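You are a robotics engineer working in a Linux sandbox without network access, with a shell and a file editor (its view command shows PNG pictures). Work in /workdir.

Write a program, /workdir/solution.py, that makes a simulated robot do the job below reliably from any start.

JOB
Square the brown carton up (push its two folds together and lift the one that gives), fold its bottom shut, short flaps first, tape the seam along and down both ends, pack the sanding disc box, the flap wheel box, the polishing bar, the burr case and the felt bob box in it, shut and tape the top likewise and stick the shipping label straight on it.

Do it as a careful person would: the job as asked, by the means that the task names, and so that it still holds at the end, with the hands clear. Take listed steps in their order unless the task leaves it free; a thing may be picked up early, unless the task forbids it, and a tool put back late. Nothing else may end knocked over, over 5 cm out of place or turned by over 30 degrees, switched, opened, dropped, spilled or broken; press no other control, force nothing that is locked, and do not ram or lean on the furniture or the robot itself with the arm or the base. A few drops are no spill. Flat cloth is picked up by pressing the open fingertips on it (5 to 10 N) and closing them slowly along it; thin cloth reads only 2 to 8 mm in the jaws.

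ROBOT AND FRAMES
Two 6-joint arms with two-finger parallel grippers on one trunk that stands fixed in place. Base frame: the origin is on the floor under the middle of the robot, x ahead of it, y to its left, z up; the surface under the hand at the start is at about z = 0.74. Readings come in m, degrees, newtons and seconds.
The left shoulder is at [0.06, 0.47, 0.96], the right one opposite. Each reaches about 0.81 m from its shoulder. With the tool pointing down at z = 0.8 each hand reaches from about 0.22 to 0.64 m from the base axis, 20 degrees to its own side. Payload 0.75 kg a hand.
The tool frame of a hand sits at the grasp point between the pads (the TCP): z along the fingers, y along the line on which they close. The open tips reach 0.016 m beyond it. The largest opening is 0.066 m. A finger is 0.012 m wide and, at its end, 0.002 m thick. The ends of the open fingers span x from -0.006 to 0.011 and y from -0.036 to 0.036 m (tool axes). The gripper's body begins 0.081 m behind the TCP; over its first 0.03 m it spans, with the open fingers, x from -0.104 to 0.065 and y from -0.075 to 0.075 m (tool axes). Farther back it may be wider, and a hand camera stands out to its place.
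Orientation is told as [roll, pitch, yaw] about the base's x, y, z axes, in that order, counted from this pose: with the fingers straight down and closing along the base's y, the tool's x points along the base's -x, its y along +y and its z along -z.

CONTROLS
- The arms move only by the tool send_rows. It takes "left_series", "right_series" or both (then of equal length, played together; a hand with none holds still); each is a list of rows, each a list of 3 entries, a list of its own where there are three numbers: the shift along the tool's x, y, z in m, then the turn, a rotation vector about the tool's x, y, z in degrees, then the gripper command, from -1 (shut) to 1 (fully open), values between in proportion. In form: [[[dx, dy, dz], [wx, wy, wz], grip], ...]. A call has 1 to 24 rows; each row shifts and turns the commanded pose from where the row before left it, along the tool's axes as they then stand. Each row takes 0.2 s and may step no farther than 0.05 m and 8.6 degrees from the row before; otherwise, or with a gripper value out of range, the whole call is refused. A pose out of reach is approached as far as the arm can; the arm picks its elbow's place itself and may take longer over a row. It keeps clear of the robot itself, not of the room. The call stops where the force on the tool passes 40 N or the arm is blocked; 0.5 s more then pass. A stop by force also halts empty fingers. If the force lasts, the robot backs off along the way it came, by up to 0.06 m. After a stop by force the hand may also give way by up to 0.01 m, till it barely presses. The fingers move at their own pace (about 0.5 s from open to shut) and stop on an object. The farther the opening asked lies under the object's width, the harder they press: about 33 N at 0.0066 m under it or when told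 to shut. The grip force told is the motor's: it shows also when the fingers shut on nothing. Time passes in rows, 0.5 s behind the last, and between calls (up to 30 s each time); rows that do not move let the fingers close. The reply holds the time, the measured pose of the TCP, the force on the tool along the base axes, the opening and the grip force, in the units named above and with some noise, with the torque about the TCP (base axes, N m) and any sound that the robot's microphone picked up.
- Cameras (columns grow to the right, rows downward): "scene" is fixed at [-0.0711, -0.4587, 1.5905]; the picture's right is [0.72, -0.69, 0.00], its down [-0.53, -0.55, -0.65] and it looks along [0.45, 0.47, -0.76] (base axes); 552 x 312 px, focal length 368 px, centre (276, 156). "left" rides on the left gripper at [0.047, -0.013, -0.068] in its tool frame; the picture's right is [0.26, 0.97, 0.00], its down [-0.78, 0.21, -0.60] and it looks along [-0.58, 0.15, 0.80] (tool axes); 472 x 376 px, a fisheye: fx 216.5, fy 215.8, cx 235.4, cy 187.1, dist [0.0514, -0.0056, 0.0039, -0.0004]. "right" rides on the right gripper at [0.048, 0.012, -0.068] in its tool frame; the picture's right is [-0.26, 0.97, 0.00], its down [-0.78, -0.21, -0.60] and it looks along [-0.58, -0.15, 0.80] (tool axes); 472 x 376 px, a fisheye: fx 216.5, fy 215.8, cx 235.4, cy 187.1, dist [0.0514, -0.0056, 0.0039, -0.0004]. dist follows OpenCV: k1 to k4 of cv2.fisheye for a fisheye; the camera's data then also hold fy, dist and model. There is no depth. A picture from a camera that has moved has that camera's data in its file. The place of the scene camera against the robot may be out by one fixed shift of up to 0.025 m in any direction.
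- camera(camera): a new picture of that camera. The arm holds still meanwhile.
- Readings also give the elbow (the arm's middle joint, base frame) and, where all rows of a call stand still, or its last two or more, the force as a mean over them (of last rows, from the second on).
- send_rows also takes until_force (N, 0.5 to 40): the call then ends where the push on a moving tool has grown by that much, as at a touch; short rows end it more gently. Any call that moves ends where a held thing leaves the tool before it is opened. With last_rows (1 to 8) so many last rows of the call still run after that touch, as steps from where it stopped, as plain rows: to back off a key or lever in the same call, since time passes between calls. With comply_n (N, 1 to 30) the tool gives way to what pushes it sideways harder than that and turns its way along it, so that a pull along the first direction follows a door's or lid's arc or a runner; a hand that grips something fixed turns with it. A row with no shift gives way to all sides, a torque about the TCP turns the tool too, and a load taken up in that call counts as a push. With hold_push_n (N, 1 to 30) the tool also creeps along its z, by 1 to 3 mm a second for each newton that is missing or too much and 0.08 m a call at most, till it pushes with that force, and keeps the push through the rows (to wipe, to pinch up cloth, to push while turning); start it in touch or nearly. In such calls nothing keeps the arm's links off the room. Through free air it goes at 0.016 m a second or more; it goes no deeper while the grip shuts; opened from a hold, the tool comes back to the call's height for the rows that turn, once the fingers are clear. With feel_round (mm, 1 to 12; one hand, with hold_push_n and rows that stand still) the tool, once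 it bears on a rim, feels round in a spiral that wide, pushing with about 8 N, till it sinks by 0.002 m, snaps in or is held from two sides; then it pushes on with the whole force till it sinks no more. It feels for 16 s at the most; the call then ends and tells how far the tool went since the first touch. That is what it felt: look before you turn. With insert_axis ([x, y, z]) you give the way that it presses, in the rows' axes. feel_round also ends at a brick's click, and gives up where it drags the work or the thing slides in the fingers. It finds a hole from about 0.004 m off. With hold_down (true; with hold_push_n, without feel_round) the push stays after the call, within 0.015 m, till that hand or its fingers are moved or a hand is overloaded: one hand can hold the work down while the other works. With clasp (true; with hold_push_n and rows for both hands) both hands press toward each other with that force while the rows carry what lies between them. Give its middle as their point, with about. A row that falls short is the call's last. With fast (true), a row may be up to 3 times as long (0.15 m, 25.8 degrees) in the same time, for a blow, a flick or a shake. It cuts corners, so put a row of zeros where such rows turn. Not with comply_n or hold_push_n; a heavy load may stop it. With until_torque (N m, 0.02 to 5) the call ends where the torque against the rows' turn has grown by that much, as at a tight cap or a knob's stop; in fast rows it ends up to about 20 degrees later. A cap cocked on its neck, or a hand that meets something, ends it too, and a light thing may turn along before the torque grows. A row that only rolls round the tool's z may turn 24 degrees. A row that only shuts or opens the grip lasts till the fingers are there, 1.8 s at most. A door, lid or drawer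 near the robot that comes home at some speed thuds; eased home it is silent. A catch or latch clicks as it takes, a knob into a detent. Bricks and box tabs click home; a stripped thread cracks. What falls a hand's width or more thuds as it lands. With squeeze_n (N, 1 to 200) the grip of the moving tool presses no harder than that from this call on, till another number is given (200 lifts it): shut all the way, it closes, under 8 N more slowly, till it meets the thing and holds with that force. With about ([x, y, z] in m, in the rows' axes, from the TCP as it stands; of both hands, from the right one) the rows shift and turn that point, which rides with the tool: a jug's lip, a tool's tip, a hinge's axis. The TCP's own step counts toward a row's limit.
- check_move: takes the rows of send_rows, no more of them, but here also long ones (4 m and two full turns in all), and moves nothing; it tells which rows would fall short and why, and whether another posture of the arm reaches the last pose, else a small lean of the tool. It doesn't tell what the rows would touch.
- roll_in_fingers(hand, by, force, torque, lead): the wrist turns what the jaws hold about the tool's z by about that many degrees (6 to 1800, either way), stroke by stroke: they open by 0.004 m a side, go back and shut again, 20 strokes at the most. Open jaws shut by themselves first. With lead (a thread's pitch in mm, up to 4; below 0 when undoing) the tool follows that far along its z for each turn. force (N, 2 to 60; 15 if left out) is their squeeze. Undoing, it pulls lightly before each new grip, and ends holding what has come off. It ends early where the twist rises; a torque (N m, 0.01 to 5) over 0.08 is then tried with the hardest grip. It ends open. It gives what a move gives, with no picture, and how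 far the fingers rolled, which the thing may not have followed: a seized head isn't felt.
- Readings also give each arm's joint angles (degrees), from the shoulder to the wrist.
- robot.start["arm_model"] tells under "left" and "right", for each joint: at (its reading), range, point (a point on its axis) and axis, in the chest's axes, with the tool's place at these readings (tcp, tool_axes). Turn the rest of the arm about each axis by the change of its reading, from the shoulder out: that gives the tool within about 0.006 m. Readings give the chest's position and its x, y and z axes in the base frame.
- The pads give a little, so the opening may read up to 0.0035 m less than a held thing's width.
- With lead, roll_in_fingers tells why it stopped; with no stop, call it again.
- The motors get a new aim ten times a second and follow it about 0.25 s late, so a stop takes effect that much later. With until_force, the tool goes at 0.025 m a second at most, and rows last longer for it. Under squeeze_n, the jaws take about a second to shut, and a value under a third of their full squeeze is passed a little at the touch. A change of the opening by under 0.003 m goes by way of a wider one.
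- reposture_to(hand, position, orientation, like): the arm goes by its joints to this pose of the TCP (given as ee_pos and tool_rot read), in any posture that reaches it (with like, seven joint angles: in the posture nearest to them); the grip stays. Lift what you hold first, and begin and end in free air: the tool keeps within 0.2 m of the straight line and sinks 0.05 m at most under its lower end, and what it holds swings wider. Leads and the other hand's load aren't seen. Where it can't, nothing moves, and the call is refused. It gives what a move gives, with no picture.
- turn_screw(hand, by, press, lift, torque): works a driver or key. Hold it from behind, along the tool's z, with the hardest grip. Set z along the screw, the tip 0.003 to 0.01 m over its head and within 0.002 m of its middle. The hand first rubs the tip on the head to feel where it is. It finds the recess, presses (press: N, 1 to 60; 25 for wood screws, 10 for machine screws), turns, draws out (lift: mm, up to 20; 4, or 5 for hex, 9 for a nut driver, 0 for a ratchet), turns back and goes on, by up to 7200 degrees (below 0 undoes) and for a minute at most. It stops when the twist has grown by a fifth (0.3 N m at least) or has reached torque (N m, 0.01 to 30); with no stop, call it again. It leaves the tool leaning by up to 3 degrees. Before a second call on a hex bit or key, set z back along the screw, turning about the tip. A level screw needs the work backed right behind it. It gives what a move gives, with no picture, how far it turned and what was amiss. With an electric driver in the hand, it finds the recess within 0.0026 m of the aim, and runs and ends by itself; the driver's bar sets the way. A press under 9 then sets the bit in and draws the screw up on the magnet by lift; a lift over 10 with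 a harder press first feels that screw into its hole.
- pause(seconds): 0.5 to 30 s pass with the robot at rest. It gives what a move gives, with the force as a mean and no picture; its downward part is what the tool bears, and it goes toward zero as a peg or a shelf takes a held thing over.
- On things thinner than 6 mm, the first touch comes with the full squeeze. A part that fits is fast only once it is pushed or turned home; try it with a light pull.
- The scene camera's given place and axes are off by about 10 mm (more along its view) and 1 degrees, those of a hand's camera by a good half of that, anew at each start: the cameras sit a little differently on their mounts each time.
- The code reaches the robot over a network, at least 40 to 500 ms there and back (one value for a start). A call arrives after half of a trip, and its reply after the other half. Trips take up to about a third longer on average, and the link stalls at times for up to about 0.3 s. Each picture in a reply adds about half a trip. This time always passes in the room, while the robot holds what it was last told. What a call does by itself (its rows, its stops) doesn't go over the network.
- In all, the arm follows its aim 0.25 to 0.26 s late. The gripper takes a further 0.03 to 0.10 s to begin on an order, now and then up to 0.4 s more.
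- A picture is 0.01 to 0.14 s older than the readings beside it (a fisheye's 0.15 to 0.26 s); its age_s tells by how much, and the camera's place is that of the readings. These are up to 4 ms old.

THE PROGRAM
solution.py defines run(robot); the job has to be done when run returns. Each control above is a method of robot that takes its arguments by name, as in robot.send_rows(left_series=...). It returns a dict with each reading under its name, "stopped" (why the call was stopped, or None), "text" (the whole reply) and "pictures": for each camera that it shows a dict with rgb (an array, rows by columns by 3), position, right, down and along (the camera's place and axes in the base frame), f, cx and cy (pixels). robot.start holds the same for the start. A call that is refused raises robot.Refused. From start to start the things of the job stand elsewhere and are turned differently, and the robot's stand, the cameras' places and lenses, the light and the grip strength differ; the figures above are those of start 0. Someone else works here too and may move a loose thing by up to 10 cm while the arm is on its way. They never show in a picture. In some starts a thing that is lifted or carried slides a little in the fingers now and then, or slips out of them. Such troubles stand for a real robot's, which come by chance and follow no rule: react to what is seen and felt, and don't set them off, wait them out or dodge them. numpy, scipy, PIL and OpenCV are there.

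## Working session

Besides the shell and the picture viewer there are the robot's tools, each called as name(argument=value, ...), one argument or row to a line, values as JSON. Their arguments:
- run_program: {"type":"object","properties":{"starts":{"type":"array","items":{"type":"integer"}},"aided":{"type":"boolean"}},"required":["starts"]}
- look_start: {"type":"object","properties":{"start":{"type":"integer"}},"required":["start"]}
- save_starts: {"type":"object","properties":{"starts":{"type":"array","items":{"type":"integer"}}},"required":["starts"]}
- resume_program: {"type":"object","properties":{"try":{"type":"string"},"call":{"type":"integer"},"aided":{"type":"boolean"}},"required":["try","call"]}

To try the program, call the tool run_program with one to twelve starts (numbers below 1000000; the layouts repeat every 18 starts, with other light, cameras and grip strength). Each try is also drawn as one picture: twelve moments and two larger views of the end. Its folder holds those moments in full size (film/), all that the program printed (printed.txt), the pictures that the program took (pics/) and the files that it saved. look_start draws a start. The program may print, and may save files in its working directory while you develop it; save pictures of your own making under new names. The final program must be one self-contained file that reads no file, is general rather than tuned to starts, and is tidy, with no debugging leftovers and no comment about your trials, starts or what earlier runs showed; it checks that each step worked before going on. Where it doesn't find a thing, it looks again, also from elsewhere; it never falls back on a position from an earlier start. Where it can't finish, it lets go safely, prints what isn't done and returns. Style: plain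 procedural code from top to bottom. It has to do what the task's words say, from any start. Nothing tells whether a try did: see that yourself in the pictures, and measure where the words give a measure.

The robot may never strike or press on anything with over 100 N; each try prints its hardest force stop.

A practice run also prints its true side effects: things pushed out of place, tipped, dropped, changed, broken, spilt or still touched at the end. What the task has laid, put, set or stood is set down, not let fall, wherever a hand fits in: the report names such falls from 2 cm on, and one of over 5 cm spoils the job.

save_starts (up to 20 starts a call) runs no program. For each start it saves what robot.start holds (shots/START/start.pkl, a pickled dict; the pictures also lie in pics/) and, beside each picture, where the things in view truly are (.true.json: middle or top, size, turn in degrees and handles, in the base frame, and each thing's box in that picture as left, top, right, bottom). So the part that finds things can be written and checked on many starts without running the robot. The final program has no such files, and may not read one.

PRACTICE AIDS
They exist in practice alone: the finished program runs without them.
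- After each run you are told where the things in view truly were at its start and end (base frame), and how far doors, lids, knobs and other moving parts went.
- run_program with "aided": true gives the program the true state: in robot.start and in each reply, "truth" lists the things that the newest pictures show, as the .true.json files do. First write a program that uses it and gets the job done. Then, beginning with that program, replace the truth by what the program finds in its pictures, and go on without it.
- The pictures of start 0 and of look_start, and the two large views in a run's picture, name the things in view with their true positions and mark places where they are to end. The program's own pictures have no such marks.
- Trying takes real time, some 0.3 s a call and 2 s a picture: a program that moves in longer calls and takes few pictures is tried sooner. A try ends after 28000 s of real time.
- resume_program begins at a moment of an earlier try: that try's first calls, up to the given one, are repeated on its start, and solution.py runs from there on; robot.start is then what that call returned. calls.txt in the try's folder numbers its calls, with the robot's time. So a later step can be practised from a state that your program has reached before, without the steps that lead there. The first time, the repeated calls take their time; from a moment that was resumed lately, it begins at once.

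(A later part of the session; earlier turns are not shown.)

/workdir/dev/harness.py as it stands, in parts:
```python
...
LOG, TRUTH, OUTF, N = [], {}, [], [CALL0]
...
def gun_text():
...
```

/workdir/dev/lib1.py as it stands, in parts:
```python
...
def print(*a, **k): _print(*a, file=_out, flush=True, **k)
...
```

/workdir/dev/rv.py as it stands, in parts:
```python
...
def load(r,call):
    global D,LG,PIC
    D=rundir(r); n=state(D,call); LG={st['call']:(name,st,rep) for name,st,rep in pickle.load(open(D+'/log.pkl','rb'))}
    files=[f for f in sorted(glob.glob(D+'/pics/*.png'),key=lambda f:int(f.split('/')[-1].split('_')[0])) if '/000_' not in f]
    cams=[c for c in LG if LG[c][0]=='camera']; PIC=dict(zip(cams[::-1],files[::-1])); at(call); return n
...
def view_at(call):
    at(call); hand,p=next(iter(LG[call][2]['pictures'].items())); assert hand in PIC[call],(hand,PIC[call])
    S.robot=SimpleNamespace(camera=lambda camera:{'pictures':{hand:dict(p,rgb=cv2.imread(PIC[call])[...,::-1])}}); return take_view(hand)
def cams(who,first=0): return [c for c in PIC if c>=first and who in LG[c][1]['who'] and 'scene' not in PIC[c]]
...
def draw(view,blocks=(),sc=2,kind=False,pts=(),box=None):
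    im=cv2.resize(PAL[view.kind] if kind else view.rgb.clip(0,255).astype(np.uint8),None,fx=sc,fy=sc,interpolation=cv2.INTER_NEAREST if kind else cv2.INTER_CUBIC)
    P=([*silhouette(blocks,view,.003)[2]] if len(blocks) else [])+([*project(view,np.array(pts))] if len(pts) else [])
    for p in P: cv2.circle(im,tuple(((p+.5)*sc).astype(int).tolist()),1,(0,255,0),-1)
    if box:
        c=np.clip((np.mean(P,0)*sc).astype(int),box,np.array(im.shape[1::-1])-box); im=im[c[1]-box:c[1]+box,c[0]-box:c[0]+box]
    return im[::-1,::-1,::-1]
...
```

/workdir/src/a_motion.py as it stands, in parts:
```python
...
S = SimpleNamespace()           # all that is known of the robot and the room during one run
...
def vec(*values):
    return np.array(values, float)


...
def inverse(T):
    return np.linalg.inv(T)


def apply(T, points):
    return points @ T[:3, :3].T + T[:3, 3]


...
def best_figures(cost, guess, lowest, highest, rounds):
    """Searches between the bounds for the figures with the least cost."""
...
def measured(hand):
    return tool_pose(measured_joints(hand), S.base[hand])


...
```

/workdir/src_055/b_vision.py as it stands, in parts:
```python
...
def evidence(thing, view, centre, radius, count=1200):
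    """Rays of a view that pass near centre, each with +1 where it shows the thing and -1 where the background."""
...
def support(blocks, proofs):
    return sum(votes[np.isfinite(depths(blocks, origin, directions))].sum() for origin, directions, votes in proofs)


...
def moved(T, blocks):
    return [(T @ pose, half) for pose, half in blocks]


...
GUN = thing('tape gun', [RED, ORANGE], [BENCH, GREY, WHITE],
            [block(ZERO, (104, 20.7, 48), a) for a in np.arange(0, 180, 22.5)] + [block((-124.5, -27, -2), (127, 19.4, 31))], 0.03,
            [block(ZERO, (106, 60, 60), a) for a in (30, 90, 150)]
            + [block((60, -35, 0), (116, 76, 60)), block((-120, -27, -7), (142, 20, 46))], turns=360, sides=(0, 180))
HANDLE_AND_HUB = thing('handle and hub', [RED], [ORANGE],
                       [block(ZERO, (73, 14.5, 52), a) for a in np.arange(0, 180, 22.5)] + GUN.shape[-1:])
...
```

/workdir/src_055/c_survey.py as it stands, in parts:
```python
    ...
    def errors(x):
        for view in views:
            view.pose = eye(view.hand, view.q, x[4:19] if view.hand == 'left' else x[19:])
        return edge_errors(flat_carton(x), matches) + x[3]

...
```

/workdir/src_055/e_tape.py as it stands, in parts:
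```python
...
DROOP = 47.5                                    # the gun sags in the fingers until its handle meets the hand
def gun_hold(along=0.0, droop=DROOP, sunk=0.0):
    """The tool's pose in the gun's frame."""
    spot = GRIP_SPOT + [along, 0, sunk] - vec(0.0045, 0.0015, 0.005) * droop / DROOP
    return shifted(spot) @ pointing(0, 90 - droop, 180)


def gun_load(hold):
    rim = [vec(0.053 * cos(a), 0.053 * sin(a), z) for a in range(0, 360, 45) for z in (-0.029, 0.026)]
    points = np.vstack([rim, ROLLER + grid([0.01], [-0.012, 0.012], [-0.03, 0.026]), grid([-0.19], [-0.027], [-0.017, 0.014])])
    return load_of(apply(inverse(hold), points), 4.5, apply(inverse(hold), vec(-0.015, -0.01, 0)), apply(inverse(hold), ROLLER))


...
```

```bash
cd /workdir && cat src/g_label.py && cat dev/top2.py dev/end2.py
```

```text
# ---------------------------------------------------------------- the label

LABEL_PLACE = shifted(0, HALF_WIDTH / 2, LID)
LOOSE_LABEL = thing('label', [WHITE, GREY], [BENCH, CARD, ORANGE], shading=0.3)


def pinch(style, x, z, opening=0.0):
    """The left hand on the label's free end, moved by x and z in the label's frame."""
    skew, pitch, roll = style
    return touch(vec(x - 0.032, 0, z), pointing(skew, pitch, math.copysign(90, roll)), opening)


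def peeling(style):
    return [beat(left=pinch(style, -0.05, 0.03, 0.026)), beat(0.01, left=pinch(style, -0.028, 0, 0.026)),
            beat(0.006, left=pinch(style, 0, 0, 0.026)), beat(rows=5, left=pinch(style, 0, 0)),
            beat(0.004, left=pinch(style, -0.014, 0.01)), beat(0.005, left=pinch(style, -0.034, 0.03)),
            beat(0.01, left=pinch(style, -0.06, 0.09))]


def sticking(style, slip=np.eye(4)):
    """The right hand pins the label down while the left lets go, and then dabs it on all along."""
    def finger(x, z, force=0):
        return touch(vec(x, 0, z), pointing(107, 55), 0, -force * UP, x=0.0085)

    def held(x, z, opening=0.0):
        return act(shifted(x, 0, z) @ inverse(slip) @ pinch(style, 0, 0).pose, opening)

    script = [beat(left=held(0.008, 0.07), right=finger(0.06, 0.09)), beat(0.01, left=held(0.008, 0.045)),
              beat(0.005, left=held(0, 0.009), right=finger(0.025, 0.04)), beat(0.006, right=finger(0.025, 0)),
              beat(rows=3, right=finger(0.025, -0.001, 6)), beat(rows=4, left=held(0, 0.011, 0.01)),
              beat(0.004, left=held(-0.03, 0.011, 0.01)), beat(left=held(-0.08, 0.07, 0.01))]
    for x in (0.025, 0.039, 0.012, 0, -0.013, -0.026, -0.039):
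        script += [beat(0.015, right=finger(x, 0.012)), beat(0.005, right=finger(x, -0.001)),
                   beat(rows=3, right=finger(x, -0.001, 7)), beat(0.005, right=finger(x, 0.012))]
    return script + [beat(right=finger(0, 0.07))]


def label_near(T, views, sag):
    """Where the label is in the frame T, give or take how far its free end may sag."""
    def shape(x):
        return moved(T @ placed(*x[:3], 0) @ shifted(-0.032, 0, 0) @ turned(EY, x[3]) @ shifted(0.032, 0, 0), LABEL.shape)

    proofs = [evidence(LOOSE_LABEL, view, T[:3, 3], 0.09, 2500) for view in views]
    x, _ = best_figures(lambda y: -support(shape(y), proofs), np.zeros(4), [-0.03, -0.03, -40, 0], [0.03, 0.03, 40, sag], 20)
    x = fit_edges(LOOSE_LABEL, shape, x, x, vec(0.005, 0.005, 5, sag / 4), views, (5, 3, 2))
    share, length = agreement(LOOSE_LABEL, shape(x), views)
    if share < 0.7 or length < 0.1:
        raise Trouble('the label is not where it should be')
    return placed(*x[:3], 0)


def fetch_label(place):
    """Peels the label off its feeder. Returns the script that sticks it on, for how it is seen to lie in the fingers."""
    def cost(x):
        return (strain(trace(peeling(x)), blocks_but(LABEL.name), source)
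                + strain(trace(sticking(x)[:8]), blocks_but('carton'), place) + abs(x[0]) / 25 + abs(x[1] - 22) / 15)

    rest('right')
    source = find(LABEL, 'left')
    style, _ = best_figures(cost, [0, 22, 1], [-30, 20, -1], [30, 36, 1], 12)
    carry_out(set_at(source, peeling(style)))
    go_to_start(set_at(place, sticking(style)))
    for elevation, turn in ((62, 0), (50, 30), (70, -30)):
        views = look(place[:3, 3] + 0.06 * UP, ['right'], elevation, 0.2, turn)
        with suppress(Trouble):
            return set_at(place, sticking(style, label_near(measured('left') @ inverse(pinch(style, 0, 0).pose), views, 35)))
    raise Trouble('the label is not in the fingers')


def stick_label():
    place = level_frame(S.box) @ LABEL_PLACE
    carry_out(insist(fetch_label, place))
    rest('left')
    for turn in (0, 30, -30):
        with suppress(Trouble):
            if abs(yaw_of(label_near(place, look(place[:3, 3], ['right'], 70, 0.22, turn), 0))) < 5:
                return
    raise Trouble('the label is not seen to lie straight on the carton')


# ---------------------------------------------------------------- the job

def square_up():
    S.drags = 0
    work_until(lambda: abs(S.box[SHEAR]) < 15, open_carton, tries=8)


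def is_top_up():
    """Standing, the carton has the same outline either way up, so the tape has to tell."""
    if S.box[ROLL]:
        return False
    top = TABLE + LID + LONG_HINGE + LONG_FLAP - level_frame(S.box)[2, 3]
    taped = np.median([max(tape_contrast(view, vec(x, 0, top), UP) for view in S.views) for x in np.linspace(-0.08, 0.08, 5)]) > 0.1
    if taped != (S.box[UPPER].mean() > 45):
        believe(tipped(tipped(S.box)))
    return not taped


def turn_over():
    jobs = [folding_job(SPREADING), folding_job(SHORT_FOLDING), folding_job(long_foldings()), *reaching_in()]
    work_until(is_top_up, lambda: move_carton(tipped(S.box), jobs if S.box[ROLL] else []), tries=6)


def set_down(hand):
    """Lowers what the hand still holds until it rests on something, and lets go."""
    with suppress(Trouble):
        perform([beat(0.005, **{hand: act(shifted(0, 0, TABLE + 0.02 - meant(hand)[2, 3]) @ meant(hand))})], until_force=10)
    let_go(hand, OPEN)


STEPS = [('finding the things', survey),
         ('squaring the carton up', square_up),
         ('turning it bottom up', lambda: tip_carton(folding_job(SHORT_FOLDING), folding_job(long_foldings()))),
         ('folding the short bottom flaps', fold_short_flaps),
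         ('folding the long bottom flaps', fold_long_flaps),
         ('taping the bottom', tape_seam),
         ('turning it top up', turn_over),
         ('spreading the top flaps', spread_long_flaps),
         ('packing the five things', pack),
         ('folding the short top flaps', fold_short_flaps),
         ('folding the long top flaps', fold_long_flaps),
         ('taping the top', tape_seam),
         ('sticking the label on', stick_label)]


def finish():
    for hand in HANDS:
        if S.load[hand].weight:
            set_down(hand)
            back_off()
    rest(*HANDS)


def run(robot):
    begin(robot)
    for k, (_, step) in enumerate(STEPS):
        try:
            step()
        except (Trouble, robot.Refused) as trouble:
            print('Stopped, as %s. Not done: %s.' % (trouble, ', '.join(name for name, _ in STEPS[k:])))
            break
    with suppress(Trouble, robot.Refused):
        insist(finish)
import sys; B_=sys.argv[1:]; sys.argv=sys.argv[:1]; __name__='x'
exec(open('/workdir/dev/lg.py').read())
for d in sorted(f for n in B_ for f in ([rundir(n)] if '_' in n else glob.glob('/workdir/runs/%03d_start*'%int(n)))):
    states={int(f.split('_')[-1][:-4]) for f in glob.glob(d+'/state_*')}; TRUTH.clear(); state(d,min(states)); line=''; tag=d[-11:].replace('_start','_').lstrip('/0'); prev=-9
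    for name,st,r in pickle.load(open(d+'/log.pkl','rb')):
        N[0]=st['call']; TRUTH.update({t['name']:dict(t,call=N[0]) for t in r.get('truth',[])})
        if N[0] in states: state(d,N[0])
        g=TRUTH.get('red tape gun')
        if 'lay_tape' in st['who'] and 'insist' not in st['who'] and 'perform' in st['who'] and not {'move_carton','back_off'}&set(st['who']) and g and g['call']==N[0]:
            S.last=r; Bm=inverse(shifted(S.common)@level_frame(S.box)); p=Bm[:3,:3]@st['push']['right']
            if N[0]>prev+6: line+='\n%s:%d g%d'%(tag,N[0],r['right_grasp_force'])
            prev=N[0]

            dd=Bm[:3,:3]@unit(np.subtract(g['centre'],g['handles'][0])); c=apply(Bm,np.array(g['centre']))
            G=Bm@shifted(S.common)@measured('right')@inverse(gun_hold())
            z=unit(G[:3,2]-dd*(G[:3,2]@dd)); x=turned(z,-10.2)[:3,:3]@dd; y=np.cross(z,x); ro=(c+.1405*x-.0505*y)*1000; xg=G[:3,:3].T@x
            if ro[2]>72 or abs(ro[0])>131: line+='R'*('rip' in str(r.get('heard'))); continue
            line+=' |%d,%d,%d t%d p%+.0f M%.1f%s'%(*ro,90-g['tilt'],atan(xg[1],xg[0]),((measured('right')@inverse(gun_hold()))[:3,:3].T@r['right_ft_torque'])[2],'R'*('rip' in str(r.get('heard'))))
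    print(line[1:])
import sys; B_=sys.argv[1:]; sys.argv=sys.argv[:1]; __name__='x'
exec(open('/workdir/dev/lg.py').read())
for r_ in B_:
    d=rundir(r_); states={int(f.split('_')[-1][:-4]) for f in glob.glob(d+'/state_*')}; TRUTH.clear(); print('==',r_); state(d,min(states))
    for name,st,r in pickle.load(open(d+'/log.pkl','rb')):
        N[0]=st['call']; TRUTH.update({t['name']:dict(t,call=N[0]) for t in r.get('truth',[])})
        if N[0] in states: state(d,N[0])
        g=TRUTH.get('red tape gun')
        if 'lay_tape' in st['who'] and 'insist' not in st['who'] and 'perform' in st['who'] and 'move_carton' not in st['who'] and g and g['call']==N[0]:
            S.last=r; Bm=inverse(shifted(S.common)@level_frame(S.box)); M=Bm@shifted(S.common)@measured('right'); G=M@inverse(gun_hold())
            dd=Bm[:3,:3]@unit(np.subtract(g['centre'],g['handles'][0])); c=apply(Bm,np.array(g['centre']))
            if dd[0]<.7: continue
            zz=cos(g['tilt']); zs=[vec(cos(a)*sin(g['tilt']),sin(a)*sin(g['tilt']),zz) for a in np.arange(-130,-50,.1)]; z=min(zs,key=lambda z:abs(z@dd))
            x=turned(z,-10.2)[:3,:3]@dd; y=np.cross(z,x); ro=c+.1405*x-.0505*y; R=np.eye(4); R[:3,:3]=np.c_[x,y,z]; R[:3,3]=ro-R[:3,:3]@ROLLER
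            print(N[0],'roller',(ro*1000).round().astype(int),'lead %.0f walltilt %.1f skew %.1f'%(atan(x[0],-x[2]),np.degrees(z[0]),np.degrees(z[2])),'tcp y %.0f'%(M[1,3]*1000),'rot',rotation_of(inverse(G)@R).round().astype(int),'w %.1f g %.0f'%(r['right_grip_width']*1000,r['right_grasp_force']),r.get('heard') or '')
```

```bash
cd /workdir && python dev/top2.py 55_5 55_9 55_13 55_11 | cut -c1-260; echo; python dev/top2.py 54 | cut -c1-200 | head -24
```

```text
55_11:163 g32 |125,-1,33 t-1 p+6 M0.9R |73,-4,63 t-2 p-1 M0.0R |43,-5,62 t-1 p+0 M0.0R |-28,-9,62 t0 p-0 M0.2R |-122,-7,54 t0 p+0 M-0.4R |-126,-14,22 t0 p-4 M-1.0R |-126,-13,19 t0 p-6 M-1.1 |-127,-18,14 t-1 p-8 M-1.2 |-127,-18,14 t-2 p-9 M-1.4
55_11:417 g32 |124,-4,32 t-1 p+6 M0.9R |78,-6,60 t-2 p+0 M0.0R |44,-8,60 t-2 p-0 M0.1R |-28,-9,60 t-2 p-0 M0.1R |-117,-9,54 t-1 p+0 M-0.4R |-130,-6,55 t-1 p+0 M-0.4 |-125,-12,22 t0 p-4 M-1.1RR
55_13:170 g22 |126,-4,31 t0 p+7 M0.9R |79,-9,62 t0 p-0 M0.0R |45,-13,62 t1 p-0 M0.1R |-23,-11,61 t1 p+0 M0.1 |-119,-10,55 t1 p-0 M-0.4
55_13:210 g22 |128,-4,29 t1 p+7 M1.0R |83,-8,61 t0 p+1 M0.1R |51,-8,62 t1 p+1 M0.1R |-19,-12,62 t1 p+1 M0.2R |-120,-11,56 t2 p-0 M-0.4 |-124,-21,21 t1 p-6 M-0.8 |-126,-28,15 t-1 p-8 M-1.0 |-128,-40,10 t-2 p-10 M-1.2
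55_13:257 g22 |128,-6,31 t2 p+7 M0.9R |89,-7,62 t1 p+2 M0.1R |56,-5,62 t1 p+2 M0.2R |-16,-5,62 t1 p+2 M0.2R |-119,-6,56 t0 p+0 M-0.4R |-125,-16,19 t-1 p-7 M-0.9R |-125,-19,18 t-2 p-7 M-1.2 |-130,-44,12 t-5 p-10 M-1.1
55_5:176 g21 |125,-2,35 t0 p+8 M0.8R |74,-6,62 t-1 p+0 M-0.0R |39,-10,62 t0 p+0 M0.0R |-30,-13,62 t0 p+0 M0.1R |-124,-12,53 t1 p+0 M-0.4 |-129,-25,12 t-2 p-7 M-0.7 |-130,-30,12 t-3 p-8 M-0.9 |-130,-33,8 t-3 p-10 M-1.0
55_5:223 g21 |128,-2,35 t0 p+9 M0.8R |75,-9,62 t-1 p+0 M-0.1R |40,-12,62 t0 p+0 M0.0R |-30,-13,62 t0 p+0 M0.1R |-121,-15,55 t1 p+1 M-0.4 |-126,-19,14 t-2 p-7 M-0.7 |-127,-30,15 t-3 p-8 M-0.9 |-128,-35,11 t-3 p-10 M-1.0 |-130,-44,8 t-3 p-12 M-1.0
55_5:270 g22 |128,0,34 t0 p+8 M0.8R |77,-9,62 t0 p+1 M0.0R |42,-10,62 t0 p+0 M0.1R |-26,-12,62 t0 p+1 M0.1R |-120,-17,54 t1 p+0 M-0.4R |-126,-26,12 t-2 p-7 M-0.8 |-127,-28,11 t-3 p-8 M-1.0 |-129,-40,7 t-3 p-11 M-1.0
55_9:189 g21 |126,1,32 t1 p+8 M0.6R |77,-5,62 t0 p-0 M-0.0R |44,-6,62 t0 p+0 M0.1R |-26,-6,62 t0 p-0 M0.1R |-124,-1,51 t-2 p-1 M-0.5R |-128,-19,12 t-3 p-8 M-0.9R |-128,-22,9 t-4 p-9 M-1.2 |-130,-30,7 t-5 p-12 M-1.3
55_9:441 g21 |126,-4,29 t3 p+7 M0.9R |93,-5,60 t2 p+4 M0.1 |59,-6,60 t3 p+4 M0.2 |-10,-7,60 t3 p+4 M0.2 |-126,-47,60 t16 p-2 M-0.3
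55_9:476 g20 |127,-2,35 t1 p+8 M0.7R |77,-6,60 t-1 p+0 M-0.1R |41,-8,60 t0 p+0 M0.0R |-29,-11,59 t0 p+0 M-0.1 |-120,-9,56 t0 p-0 M-0.4R
55_9:536 g20 |128,-2,31 t1 p+8 M0.9R |81,-6,60 t-1 p+1 M-0.1R |47,-10,59 t0 p+0 M0.0R |-25,-9,59 t0 p-0 M0.0 |-115,-8,57 t1 p+0 M-0.3R |-125,-24,17 t-1 p-8 M-0.8R |-123,-28,16 t-2 p-9 M-1.0 |-128,-41,6 t-3 p-12 M-1.1 |-128,-46,3 t-4 p-14 M-1.1

54_12:178 g29 |125,2,37 t-1 p+7 M0.9R |78,-3,62 t-1 p+0 M-0.1R |43,-1,62 t-1 p+1 M0.0R |-22,-6,62 t-1 p-0 M0.0R |-115,-4,59 t0 p+1 M-0.3R |-127,-3,26 t-1 p-3 M-0.9RR
54_12:223 g28 |125,3,41 t0 p+7 M1.1R |76,-2,62 t-1 p+1 M-0.2R |39,-3,62 t0 p+0 M-0.1R |-24,-3,62 t0 p+0 M-0.1R |-119,0,64 t-1 p+0 M-0.3R |-125,1,33 t-2 p-2 M-0.8R
54_12:454 g28 |123,3,50 t-2 p+6 M0.7R |78,-5,60 t-1 p+1 M-0.1R |45,-3,60 t-1 p+1 M-0.1R |-20,-1,60 t-1 p+1 M-0.1R |-114,1,69 t-3 p+2 M-0.4R |-125,1,33 t-2 p-2 M-0.9RR |-126,-10,-38 t2 p+2 M-0.1R
54_13:172 g22 |126,-5,39 t2 p+6 M0.9R |91,-7,62 t2 p+3 M-0.1R |58,-6,62 t3 p+4 M0.0 |-3,-8,62 t3 p+4 M0.1 |-114,-7,69 t5 p+0 M-0.3 |-127,-9,24 t2 p-6 M-0.8
54_13:221 g22 |129,-8,36 t3 p+6 M0.9R |92,-12,62 t3 p+3 M-0.1 |55,-16,62 t6 p+3 M-0.0 |-31,-70,63 t24 p-2 M-0.1
54_13:266 g22 |126,-9,39 t3 p+6 M0.9R |88,-14,62 t4 p+3 M-0.1 |51,-22,63 t7 p+2 M-0.1 |-33,-67,63 t22 p-2 M-0.2 |-122,-8,66 t4 p-2 M-0.3 |-126,-19,32 t5 p-5 M-0.7
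54_15:175 g32 |126,4,43 t-3 p+6 M0.9R |77,-2,63 t-3 p+0 M-0.2R |43,0,63 t-3 p+0 M-0.1R |-22,-3,62 t-3 p-0 M-0.0R |-119,3,71 t-4 p-0 M-0.3R |-126,2,33 t-2 p-3 M-0.9RR
54_15:433 g32 |127,0,45 t-1 p+5 M0.9R |79,-8,60 t-1 p+1 M-0.1R |44,-9,60 t-1 p+1 M-0.1R |-19,-11,59 t-1 p+0 M0.0R |-118,-3,70 t-2 p+0 M-0.3R
54_15:486 g32 |127,1,44 t-2 p+6 M0.8R |78,-5,60 t-3 p+1 M-0.2R |46,-6,60 t-3 p+1 M-0.1R |-17,-5,59 t-2 p+1 M-0.0RR |-124,0,36 t-2 p-2 M-0.9RR |-123,-10,-37 t2 p+0 M-0.1R
54_15:552 g32 |126,2,45 t-2 p+6 M0.8R |77,-5,60 t-3 p+1 M-0.1R |45,-5,60 t-2 p+1 M-0.1R |-19,-4,61 t-2 p+1 M0.0R |-118,0,71 t-3 p+0 M-0.3R |-125,0,37 t-1 p-2 M-0.9RR |-126,-12,-37 t2 p+0 M-0.2R
54_16:206 g32 |125,0,42 t-1 p+5 M1.0R |82,-2,62 t-1 p+1 M-0.1R |49,-4,62 t-1 p+1 M-0.1R |-13,-4,62 t-1 p+1 M0.0R |-113,-1,68 t-2 p+1 M-0.3R |-129,1,62 t-2 p+0 M-0.4 |-126,-3,28 t-2 p-4 M-1.0RR
54_17:179 g29 |124,0,43 t-2 p+6 M0.9R |76,-6,62 t-2 p+0 M-0.2R |41,-7,63 t-2 p+0 M-0.1R |-22,-8,62 t-2 p+0 M-0.1R |-119,-1,70 t-3 p-0 M-0.3R |-125,0,32 t-3 p-3 M-0.9RR
54_17:437 g27 |126,-2,40 t0 p+7 M0.9R |76,-10,59 t0 p+1 M-0.2R |41,-11,59 t0 p+0 M-0.1R |-24,-10,60 t0 p-0 M-0.1R |-119,-6,66 t-1 p+0 M-0.3R |-126,-5,30 t-2 p-4 M-0.9RR
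54_2:181 g23 |125,0,45 t0 p+7 M0.9R |79,-8,62 t0 p+1 M-0.2R |43,-9,62 t0 p+1 M-0.1R |-24,-7,62 t0 p+0 M-0.1R |-116,-1,69 t-2 p+1 M-0.3R |-126,0,27 t-1 p-4 M-0.8
54_2:246 g24 |128,1,45 t-2 p+7 M0.8R |79,-6,62 t-1 p+1 M-0.1R |42,-7,62 t-1 p+1 M-0.1R |-23,-4,62 t-1 p+1 M-0.1RR |-124,6,32 t-2 p-3 M-0.8
54_2:347 g23 |127,2,44 t-1 p+7 M1.0R |73,-2,63 t-2 p+0 M-0.1R |40,-4,63 t-2 p+1 M-0.1R |-24,-2,62 t-2 p-0 M-0.0R |-117,-4,67 t-1 p+1 M-0.4R
54_3:177 g32 |125,0,38 t0 p+6 M0.9R |75,-9,62 t0 p+0 M-0.2R |40,-9,62 t0 p+0 M-0.1R |-24,-8,62 t0 p-0 M-0.1R |-119,-5,66 t0 p+0 M-0.3R |-126,-4,32 t-1 p-3 M-0.7
54_5:175 g21 |125,2,38 t0 p+7 M0.8R |73,-8,62 t0 p-0 M-0.2R |42,-8,62 t0 p+1 M-0.1R |-23,-10,62 t0 p+0 M-0.1R |-118,-5,64 t0 p+1 M-0.3R
54_5:222 g21 |129,0,40 t0 p+8 M0.7R |72,-12,62 t0 p+0 M-0.2R |38,-11,62 t0 p+0 M-0.1R |-24,-11,62 t0 p-0 M-0.0R |-122,-10,61 t1 p+0 M-0.3R
54_5:269 g22 |127,0,41 t0 p+8 M0.8R |74,-12,61 t0 p+0 M-0.1R |38,-9,62 t0 p+0 M-0.1R |-24,-11,62 t0 p+0 M-0.1R |-119,-7,64 t0 p+0 M-0.3R
54_8:195 g32 |125,0,41 t-1 p+5 M0.9R |83,-2,62 t-2 p+0 M-0.2R |45,-4,62 t-1 p-0 M-0.1R |-19,-2,62 t-1 p-0 M-0.0R |-115,-3,67 t-1 p-0 M-0.3R |-127,0,32 t-2 p-4 M-0.9RR
54_8:489 g32 |126,-3,32 t2 p+5 M1.0R |85,-4,60 t1 p+2 M-0.1R |52,-8,60 t2 p+2 M-0.1 |-13,-6,60 t2 p+2 M-0.0R |-111,-5,64 t2 p+1 M-0.3R |-129,-1,59 t2 p+0 M-0.4
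54_8:565 g32 |126,-2,35 t0 p+6 M0.9R |77,-10,60 t0 p-0 M-0.2R |42,-8,60 t0 p-1 M-0.1R |-20,-11,60 t1 p-0 M-0.0R |-114,-5,64 t0 p+0 M-0.3R |-123,-4,37 t0 p-2 M-0.8RR
54_9:183 g21 |124,1,42 t0 p+7 M0.7R |76,-5,62 t-1 p+0 M-0.2R |41,-3,62 t0 p-0 M-0.2R |-23,-6,62 t0 p+0 M-0.1R |-117,-5,66 t-1 p+0 M-0.3R |-126,-5,24 t-1 p-6 M-0.8
```

```bash
cd /workdir && grep -n -e TROUBLE -e "hold " -e STEP runs/055_start2/out.txt | cut -c1-200 | head -50
```

```text
1:0 t0 STEP 0 finding the things
12:81 t187 STEP 1 squaring the carton up
28:110 t317 STEP 2 turning it bottom up
34:126 t380 STEP 3 folding the short bottom flaps
41:135 t419 STEP 4 folding the long bottom flaps
48:147 t479 STEP 5 taping the bottom
60:170 t575 TROUBLE the tape gun does not sit in the hand as it should ['work_until', 'lay_tape', 'insist', 'ready_gun', 'see_gun_hold']
71:196 t639 TROUBLE the tape gun does not sit in the hand as it should ['work_until', 'lay_tape', 'insist', 'ready_gun', 'see_gun_hold']
82:222 t703 TROUBLE the tape gun does not sit in the hand as it should ['work_until', 'lay_tape', 'insist', 'ready_gun', 'see_gun_hold']
93:248 t767 TROUBLE the tape gun does not sit in the hand as it should ['work_until', 'lay_tape', 'insist', 'ready_gun', 'see_gun_hold']
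108:281 t848 TROUBLE the tape gun does not sit in the hand as it should ['work_until', 'lay_tape', 'insist', 'ready_gun', 'see_gun_hold']
119:307 t913 TROUBLE the tape gun does not sit in the hand as it should ['work_until', 'lay_tape', 'insist', 'ready_gun', 'see_gun_hold']
130:333 t976 TROUBLE the tape gun does not sit in the hand as it should ['work_until', 'lay_tape', 'insist', 'ready_gun', 'see_gun_hold']
141:359 t1041 TROUBLE the tape gun does not sit in the hand as it should ['work_until', 'lay_tape', 'insist', 'ready_gun', 'see_gun_hold']
156:391 t1121    hold [-2. -0.  3.] 1.6 est [160.  10.  39.] roller[158  18  39] meas[160   1  41] aim[161   9  58] lead -1 tilt -6 droop+3.8 pry+0.2 c[ 3 -3 -8] M[0.1 0.1 0. ]
178:416 t1213 STEP 6 turning it top up
191:446 t1336 STEP 7 spreading the top flaps
198:454 t1359 STEP 8 packing the five things
202:464 t1400 TROUBLE the fingers have missed the sanding disc box ['run', 'pack', 'insist', 'pack_item', 'grip']
261:573 t1682 STEP 9 folding the short top flaps
268:590 t1731 STEP 10 folding the long top flaps
281:616 t1853 STEP 11 taping the top
294:645 t1966 TROUBLE the tape gun does not sit in the hand as it should ['work_until', 'lay_tape', 'insist', 'ready_gun', 'see_gun_hold']
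305:671 t2031 TROUBLE the tape gun does not sit in the hand as it should ['work_until', 'lay_tape', 'insist', 'ready_gun', 'see_gun_hold']
316:697 t2095 TROUBLE the tape gun does not sit in the hand as it should ['work_until', 'lay_tape', 'insist', 'ready_gun', 'see_gun_hold']
327:723 t2159 TROUBLE the tape gun does not sit in the hand as it should ['work_until', 'lay_tape', 'insist', 'ready_gun', 'see_gun_hold']
344:761 t2260 TROUBLE the tape gun does not sit in the hand as it should ['work_until', 'lay_tape', 'insist', 'ready_gun', 'see_gun_hold']
355:787 t2323 TROUBLE the tape gun does not sit in the hand as it should ['work_until', 'lay_tape', 'insist', 'ready_gun', 'see_gun_hold']
366:813 t2387 TROUBLE the tape gun does not sit in the hand as it should ['work_until', 'lay_tape', 'insist', 'ready_gun', 'see_gun_hold']
377:839 t2451    hold [-3. -0.  1.] 1.2 est [159.   9.  40.] roller[157  12  40] meas[159   4  44] aim[163  14  61] lead -1 tilt -5 droop+2.0 pry+0.3 c[ 4 -2 -3] M[-0.1 -0.1 -0.1]
400:866 t2552 STEP 12 sticking the label on
```

```bash
cd /workdir && sed -n 49,72p runs/055_start2/out.txt | cut -c1-330 | sed 's/| ([^|]*\] roller/| roller/'; cat dev/rv.py; cat dev/lg.py
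```

```text
149 t514    move_carton l err[-1 -1  0] F[1 0 2] w49.9 r err[-1  0 -1] F[1 1 2] w50.3 |  
152 t527    move_carton l err[ 0 -1  1] F[ 1 -1 -4] w49.9 r err[ 0  0 -1] F[-7 -2 -1] w50.3 | (424.5 -4.5 864)? yaw -30.7 tilt 90 wall 89.0 b[87 87 52 52] t[0 0 0? 1?] 
155 t533    agreement 0.92 1.59
155 t533  SEEN (403.2 -56.4) yaw -31.0 wall 89 up[84 84 55 55] low[1 0 2 1] roll 0 cpu 6
155 t533  TRUE (400.5 -56.0 864) yaw -30.7 tilt 90 wall 89.0 b[87 87 52 52] t[0? 0 0? 1?]
157 t543    place tape gun [ 0.553 -0.255  0.77 ] 0
160 t551    place tape gun [ 0.553 -0.255  0.77 ] 0
162 t554    take_gun r err[0 2 0] F[1 2 2] w50.3 |  
163 t556    take_gun r err[0 0 1] F[0 1 2] w50.3 |  
165 t562    take_gun r err[ 1 -1  1] F[ 0 -1 -7] w21.8 | (400.5 -56.0 864)? yaw -30.7 tilt 90 wall 89.0 b[87 87 52 52] t[0 0? 0? 0] 
166 t565    take_gun r err[ 4 -1  5] F[ 0  1 -8] w21.8 | roller[362 -84 -34] meas[365 -83 -32] aim[371 -73  11] lead 51 tilt 55 droop+1.2 pry+0.5 c[-2 -1 -1] M[-0.   0.2 -0. ]
170 t575 TROUBLE the tape gun does not sit in the hand as it should ['work_until', 'lay_tape', 'insist', 'ready_gun', 'see_gun_hold']
176 t590    put_gun_back r err[0 0 5] F[ 1  0 -1] w21.8 |  roller[357 -86 -76] meas[359 -83 -74] aim[364 -79 -64] lead 50 tilt 55 droop+1.4 pry+0.1 c[-1 -1 -1] M[-0.1  0.5 -0.1]
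178 t596    put_gun_back r err[4 0 3] F[0 0 0] w21.8 | roller[ 354  -90 -104] meas[ 334 -100 -199] aim[ 334  -97 -195] lead 88 tilt 90 droop-32.2 pry+0.3 c[-16  -2  21] M[-0.1  0.1 -0.1]
179 t597    place tape gun [ 0.553 -0.255  0.77 ] 0
180 t599    put_gun_back r err[-1  0 -5] F[-1  0 -3] w65.9 | (400.5 -56.0 864) yaw -30.7 tilt 90 wall 89.0 b[87 87 52 52] t[0 0? 0? 0?] 
183 t606    place tape gun [ 0.556 -0.258  0.77 ] 1
186 t615    place tape gun [ 0.556 -0.257  0.77 ] 1
188 t619    take_gun r err[-1 -1 -1] F[ 1 -1  3] w49.9 |  
189 t620    take_gun r err[-1  0 -2] F[2 1 2] w49.9 |  
191 t626    take_gun r err[ 1  0 -2] F[ 0  1 -6] w21.8 | (400.5 -56.0 864) yaw -30.7 tilt 90 wall 89.0 b[87 87 52 52] t[0 0? 0? 0?] 
192 t629    take_gun r err[3 0 3] F[ 1  0 -7] w21.8 | roller[366 -84 -36] meas[366 -82 -34] aim[372 -72   8] lead 51 tilt 56 droop+0.8 pry-0.0 c[ 0 -1  0] M[-0.   0.2 -0. ]
196 t639 TROUBLE the tape gun does not sit in the hand as it should ['work_until', 'lay_tape', 'insist', 'ready_gun', 'see_gun_hold']
202 t654    put_gun_back r err[0 1 2] F[ 0  0 -2] w21.8 |  roller[358 -84 -78] meas[358 -82 -76] aim[362 -79 -66] lead 50 tilt 55 droop+1.2 pry-0.1 c[ 0 -2  0] M[-0.1  0.5 -0.1]
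# replay helpers: load('48_13', call) -> state + log;  view_at(call) -> view as take_view gives it; draw(view, blocks)
import sys; _A=sys.argv[1:]; sys.argv=['x']; __name__='m'
exec(open('/workdir/dev/lg.py').read())
def load(r,call):
    global D,LG,PIC
    D=rundir(r); n=state(D,call); LG={st['call']:(name,st,rep) for name,st,rep in pickle.load(open(D+'/log.pkl','rb'))}
    files=[f for f in sorted(glob.glob(D+'/pics/*.png'),key=lambda f:int(f.split('/')[-1].split('_')[0])) if '/000_' not in f]
    cams=[c for c in LG if LG[c][0]=='camera']; PIC=dict(zip(cams[::-1],files[::-1])); at(call); return n
def at(call):
    for c in LG:
        if c<=call:
            _,st,r=LG[c]; N[0]=c; TRUTH.update({t['name']:dict(t,call=c) for t in r.get('truth',[])})
            if 'left_joint angles' in r: S.last=r
            S.q,S.aim=st['q'],st['aim']
def view_at(call):
    at(call); hand,p=next(iter(LG[call][2]['pictures'].items())); assert hand in PIC[call],(hand,PIC[call])
    S.robot=SimpleNamespace(camera=lambda camera:{'pictures':{hand:dict(p,rgb=cv2.imread(PIC[call])[...,::-1])}}); return take_view(hand)
def cams(who,first=0): return [c for c in PIC if c>=first and who in LG[c][1]['who'] and 'scene' not in PIC[c]]
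PAL=np.array([[0,0,0],[100,120,150],[128,128,128],[255,255,255],[180,140,90],[255,128,0],[255,255,0],[255,0,0],[0,200,0],[0,0,255],[60,0,60]],np.uint8)
def draw(view,blocks=(),sc=2,kind=False,pts=(),box=None):
    im=cv2.resize(PAL[view.kind] if kind else view.rgb.clip(0,255).astype(np.uint8),None,fx=sc,fy=sc,interpolation=cv2.INTER_NEAREST if kind else cv2.INTER_CUBIC)
    P=([*silhouette(blocks,view,.003)[2]] if len(blocks) else [])+([*project(view,np.array(pts))] if len(pts) else [])
    for p in P: cv2.circle(im,tuple(((p+.5)*sc).astype(int).tolist()),1,(0,255,0),-1)
    if box:
        c=np.clip((np.mean(P,0)*sc).astype(int),box,np.array(im.shape[1::-1])-box); im=im[c[1]-box:c[1]+box,c[0]-box:c[0]+box]
    return im[::-1,::-1,::-1]
def sheet(ims,cols):
    ims=list(ims)+[ims[0]*0]*(-len(ims)%cols); cv2.imwrite('/workdir/view/a.png',np.vstack([np.hstack(ims[i:i+cols]) for i in range(0,len(ims),cols)]))
for a in _A: exec(open(a).read() if a.endswith('.py') else a)
# lg.py run_start first last : per-call hand state + true box
import sys; A=sys.argv[1:]
exec(open('/workdir/dev/ds.py').read().replace("if os.path.exists('/workdir/view/a.png'): os.remove('/workdir/view/a.png')",''))
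for f in sorted(glob.glob('/workdir/src/[a-w]_*.py')): exec(compile(open(f).read(),f,'exec'))
CALL0=0; SNAP=[]; H=open('/workdir/dev/harness.py').read(); exec(H[:H.index("after('perform'")])
def rundir(r): n,s=r.split('_'); return '/workdir/runs/%03d_start%s'%(int(n),s)
def state(d,call):
    S.rips,S.cocked=0,2.5
    n=max(c for c in (int(f.split('_')[-1][:-4]) for f in glob.glob(d+'/state_*')) if c<=call)
    vars(S).update(pickle.loads(zlib.decompress(open(d+'/state_%d.pkl'%n,'rb').read()))); return n
if __name__=='__main__':
    d=rundir(A[0]); n0=state(d,int(A[1]))
    for name,st,r in pickle.load(open(d+'/log.pkl','rb')):
        N[0]=st['call']; TRUTH.update({t['name']:dict(t,call=N[0]) for t in r.get('truth',[])})
        if N[0]==n0 and 'common' not in vars(S): S.common=np.r_[((np.array(TRUTH['brown carton']['centre'])+TRUTH['brown carton back wall']['centre'])/2)[:2]-S.box[:2],0]
        if 'g' in A: S.load['right']=gun_load(gun_hold())
        if int(A[1])<=N[0]<=int(A[2]) and 't' in r:
            S.last=r; S.q=st['q']; S.aim=st['aim']; print(N[0],r['t'],[w for w in st['who'] if w not in('wrapped','call','play','perform','work','carry_out')][-1],*([gun_text(),np.round(r['right_ft_force']),r['right_grip_width']] if 'g' in A else [hands_text(['right']),S.q['right'].round(),(measured_joints('right')-S.q['right']).round(1),[TRUTH.get('red tape gun',{}).get(k) for k in ('centre','yaw','tilt')]] if 'r' in A else [hands_text(['left']),S.q['left'].round(),(measured_joints('left')-S.q['left']).round(1)] if 'l' in A else [hands_text(HANDS),'|',true_box()]),r.get('heard') or '')
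```

```bash
cd /workdir && cat > dev/hold2.py <<'E'
def est(view):
    def lack(y):
        gun = measured('right') @ inverse(gun_hold(*y))
        return np.square((y - guess) / spread).sum() - sum(support(moved(gun, it.shape), [proof]) for it, proof in proofs)
    guess, spread = vec(-0.007, DROOP - 0.5, 0.002), vec(0.003, 1.5, 0.002)
    spot = apply(measured('right') @ inverse(gun_hold()), vec(-0.05, -0.01, 0))
    proofs = [(it, evidence(it, view, spot, 0.055, 8000)) for it in (GUN, HANDLE_AND_HUB)]
    x, _ = best_figures(lack, guess, guess - 10 * spread, guess + 10 * spread, 15)
    return x, (x-guess)*[1000,1,1000]
def show(r,n=2):
    ims=[]
    load(r,150)
    for c in cams('see_gun_hold')[:n]:
        load(r,c); v=view_at(c); x,d=est(v); S.load['right']=gun_load(gun_hold()); TRUTH['red tape gun']['call']=N[0]
        print(r,c,d.round(1),gun_text()[gun_text().index('lead'):], S.errors['right'][6:].round(2))
        g=measured('right') @ inverse(gun_hold(*x))
        ims+=[draw(v,moved(g,GUN.shape),1),draw(v,moved(g,HANDLE_AND_HUB.shape),1,kind=True)]
    return ims
E
python dev/rv.py dev/hold2.py "sheet(show('55_2')+show('55_11',1),2)"
```

```text
55_2 839 [-10.9 -14.9  -2.3] lead -1 tilt -5 droop+2.0 pry+0.3 c[ 4 -2 -3] M[-0.1 -0.1 -0.1] [-0.    0.   -0.    0.01 -0.   -0.01  0.23 -0.27 -0.18]
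55_2 813 [ -6. -15.  -3.] lead -1 tilt -4 droop+1.5 pry+0.3 c[-1 -2 -2] M[-0.   0.  -0.1] [-0.    0.   -0.    0.01 -0.   -0.01  0.23 -0.27 -0.18]
55_11 415 [-5.1 -0.1  5.1] lead -2 tilt -4 droop+1.3 pry-0.2 c[ 4 -2 -1] M[-0.1 -0.1 -0.1] [-0.    0.   -0.    0.   -0.    0.    0.16 -0.52 -0.43]
```

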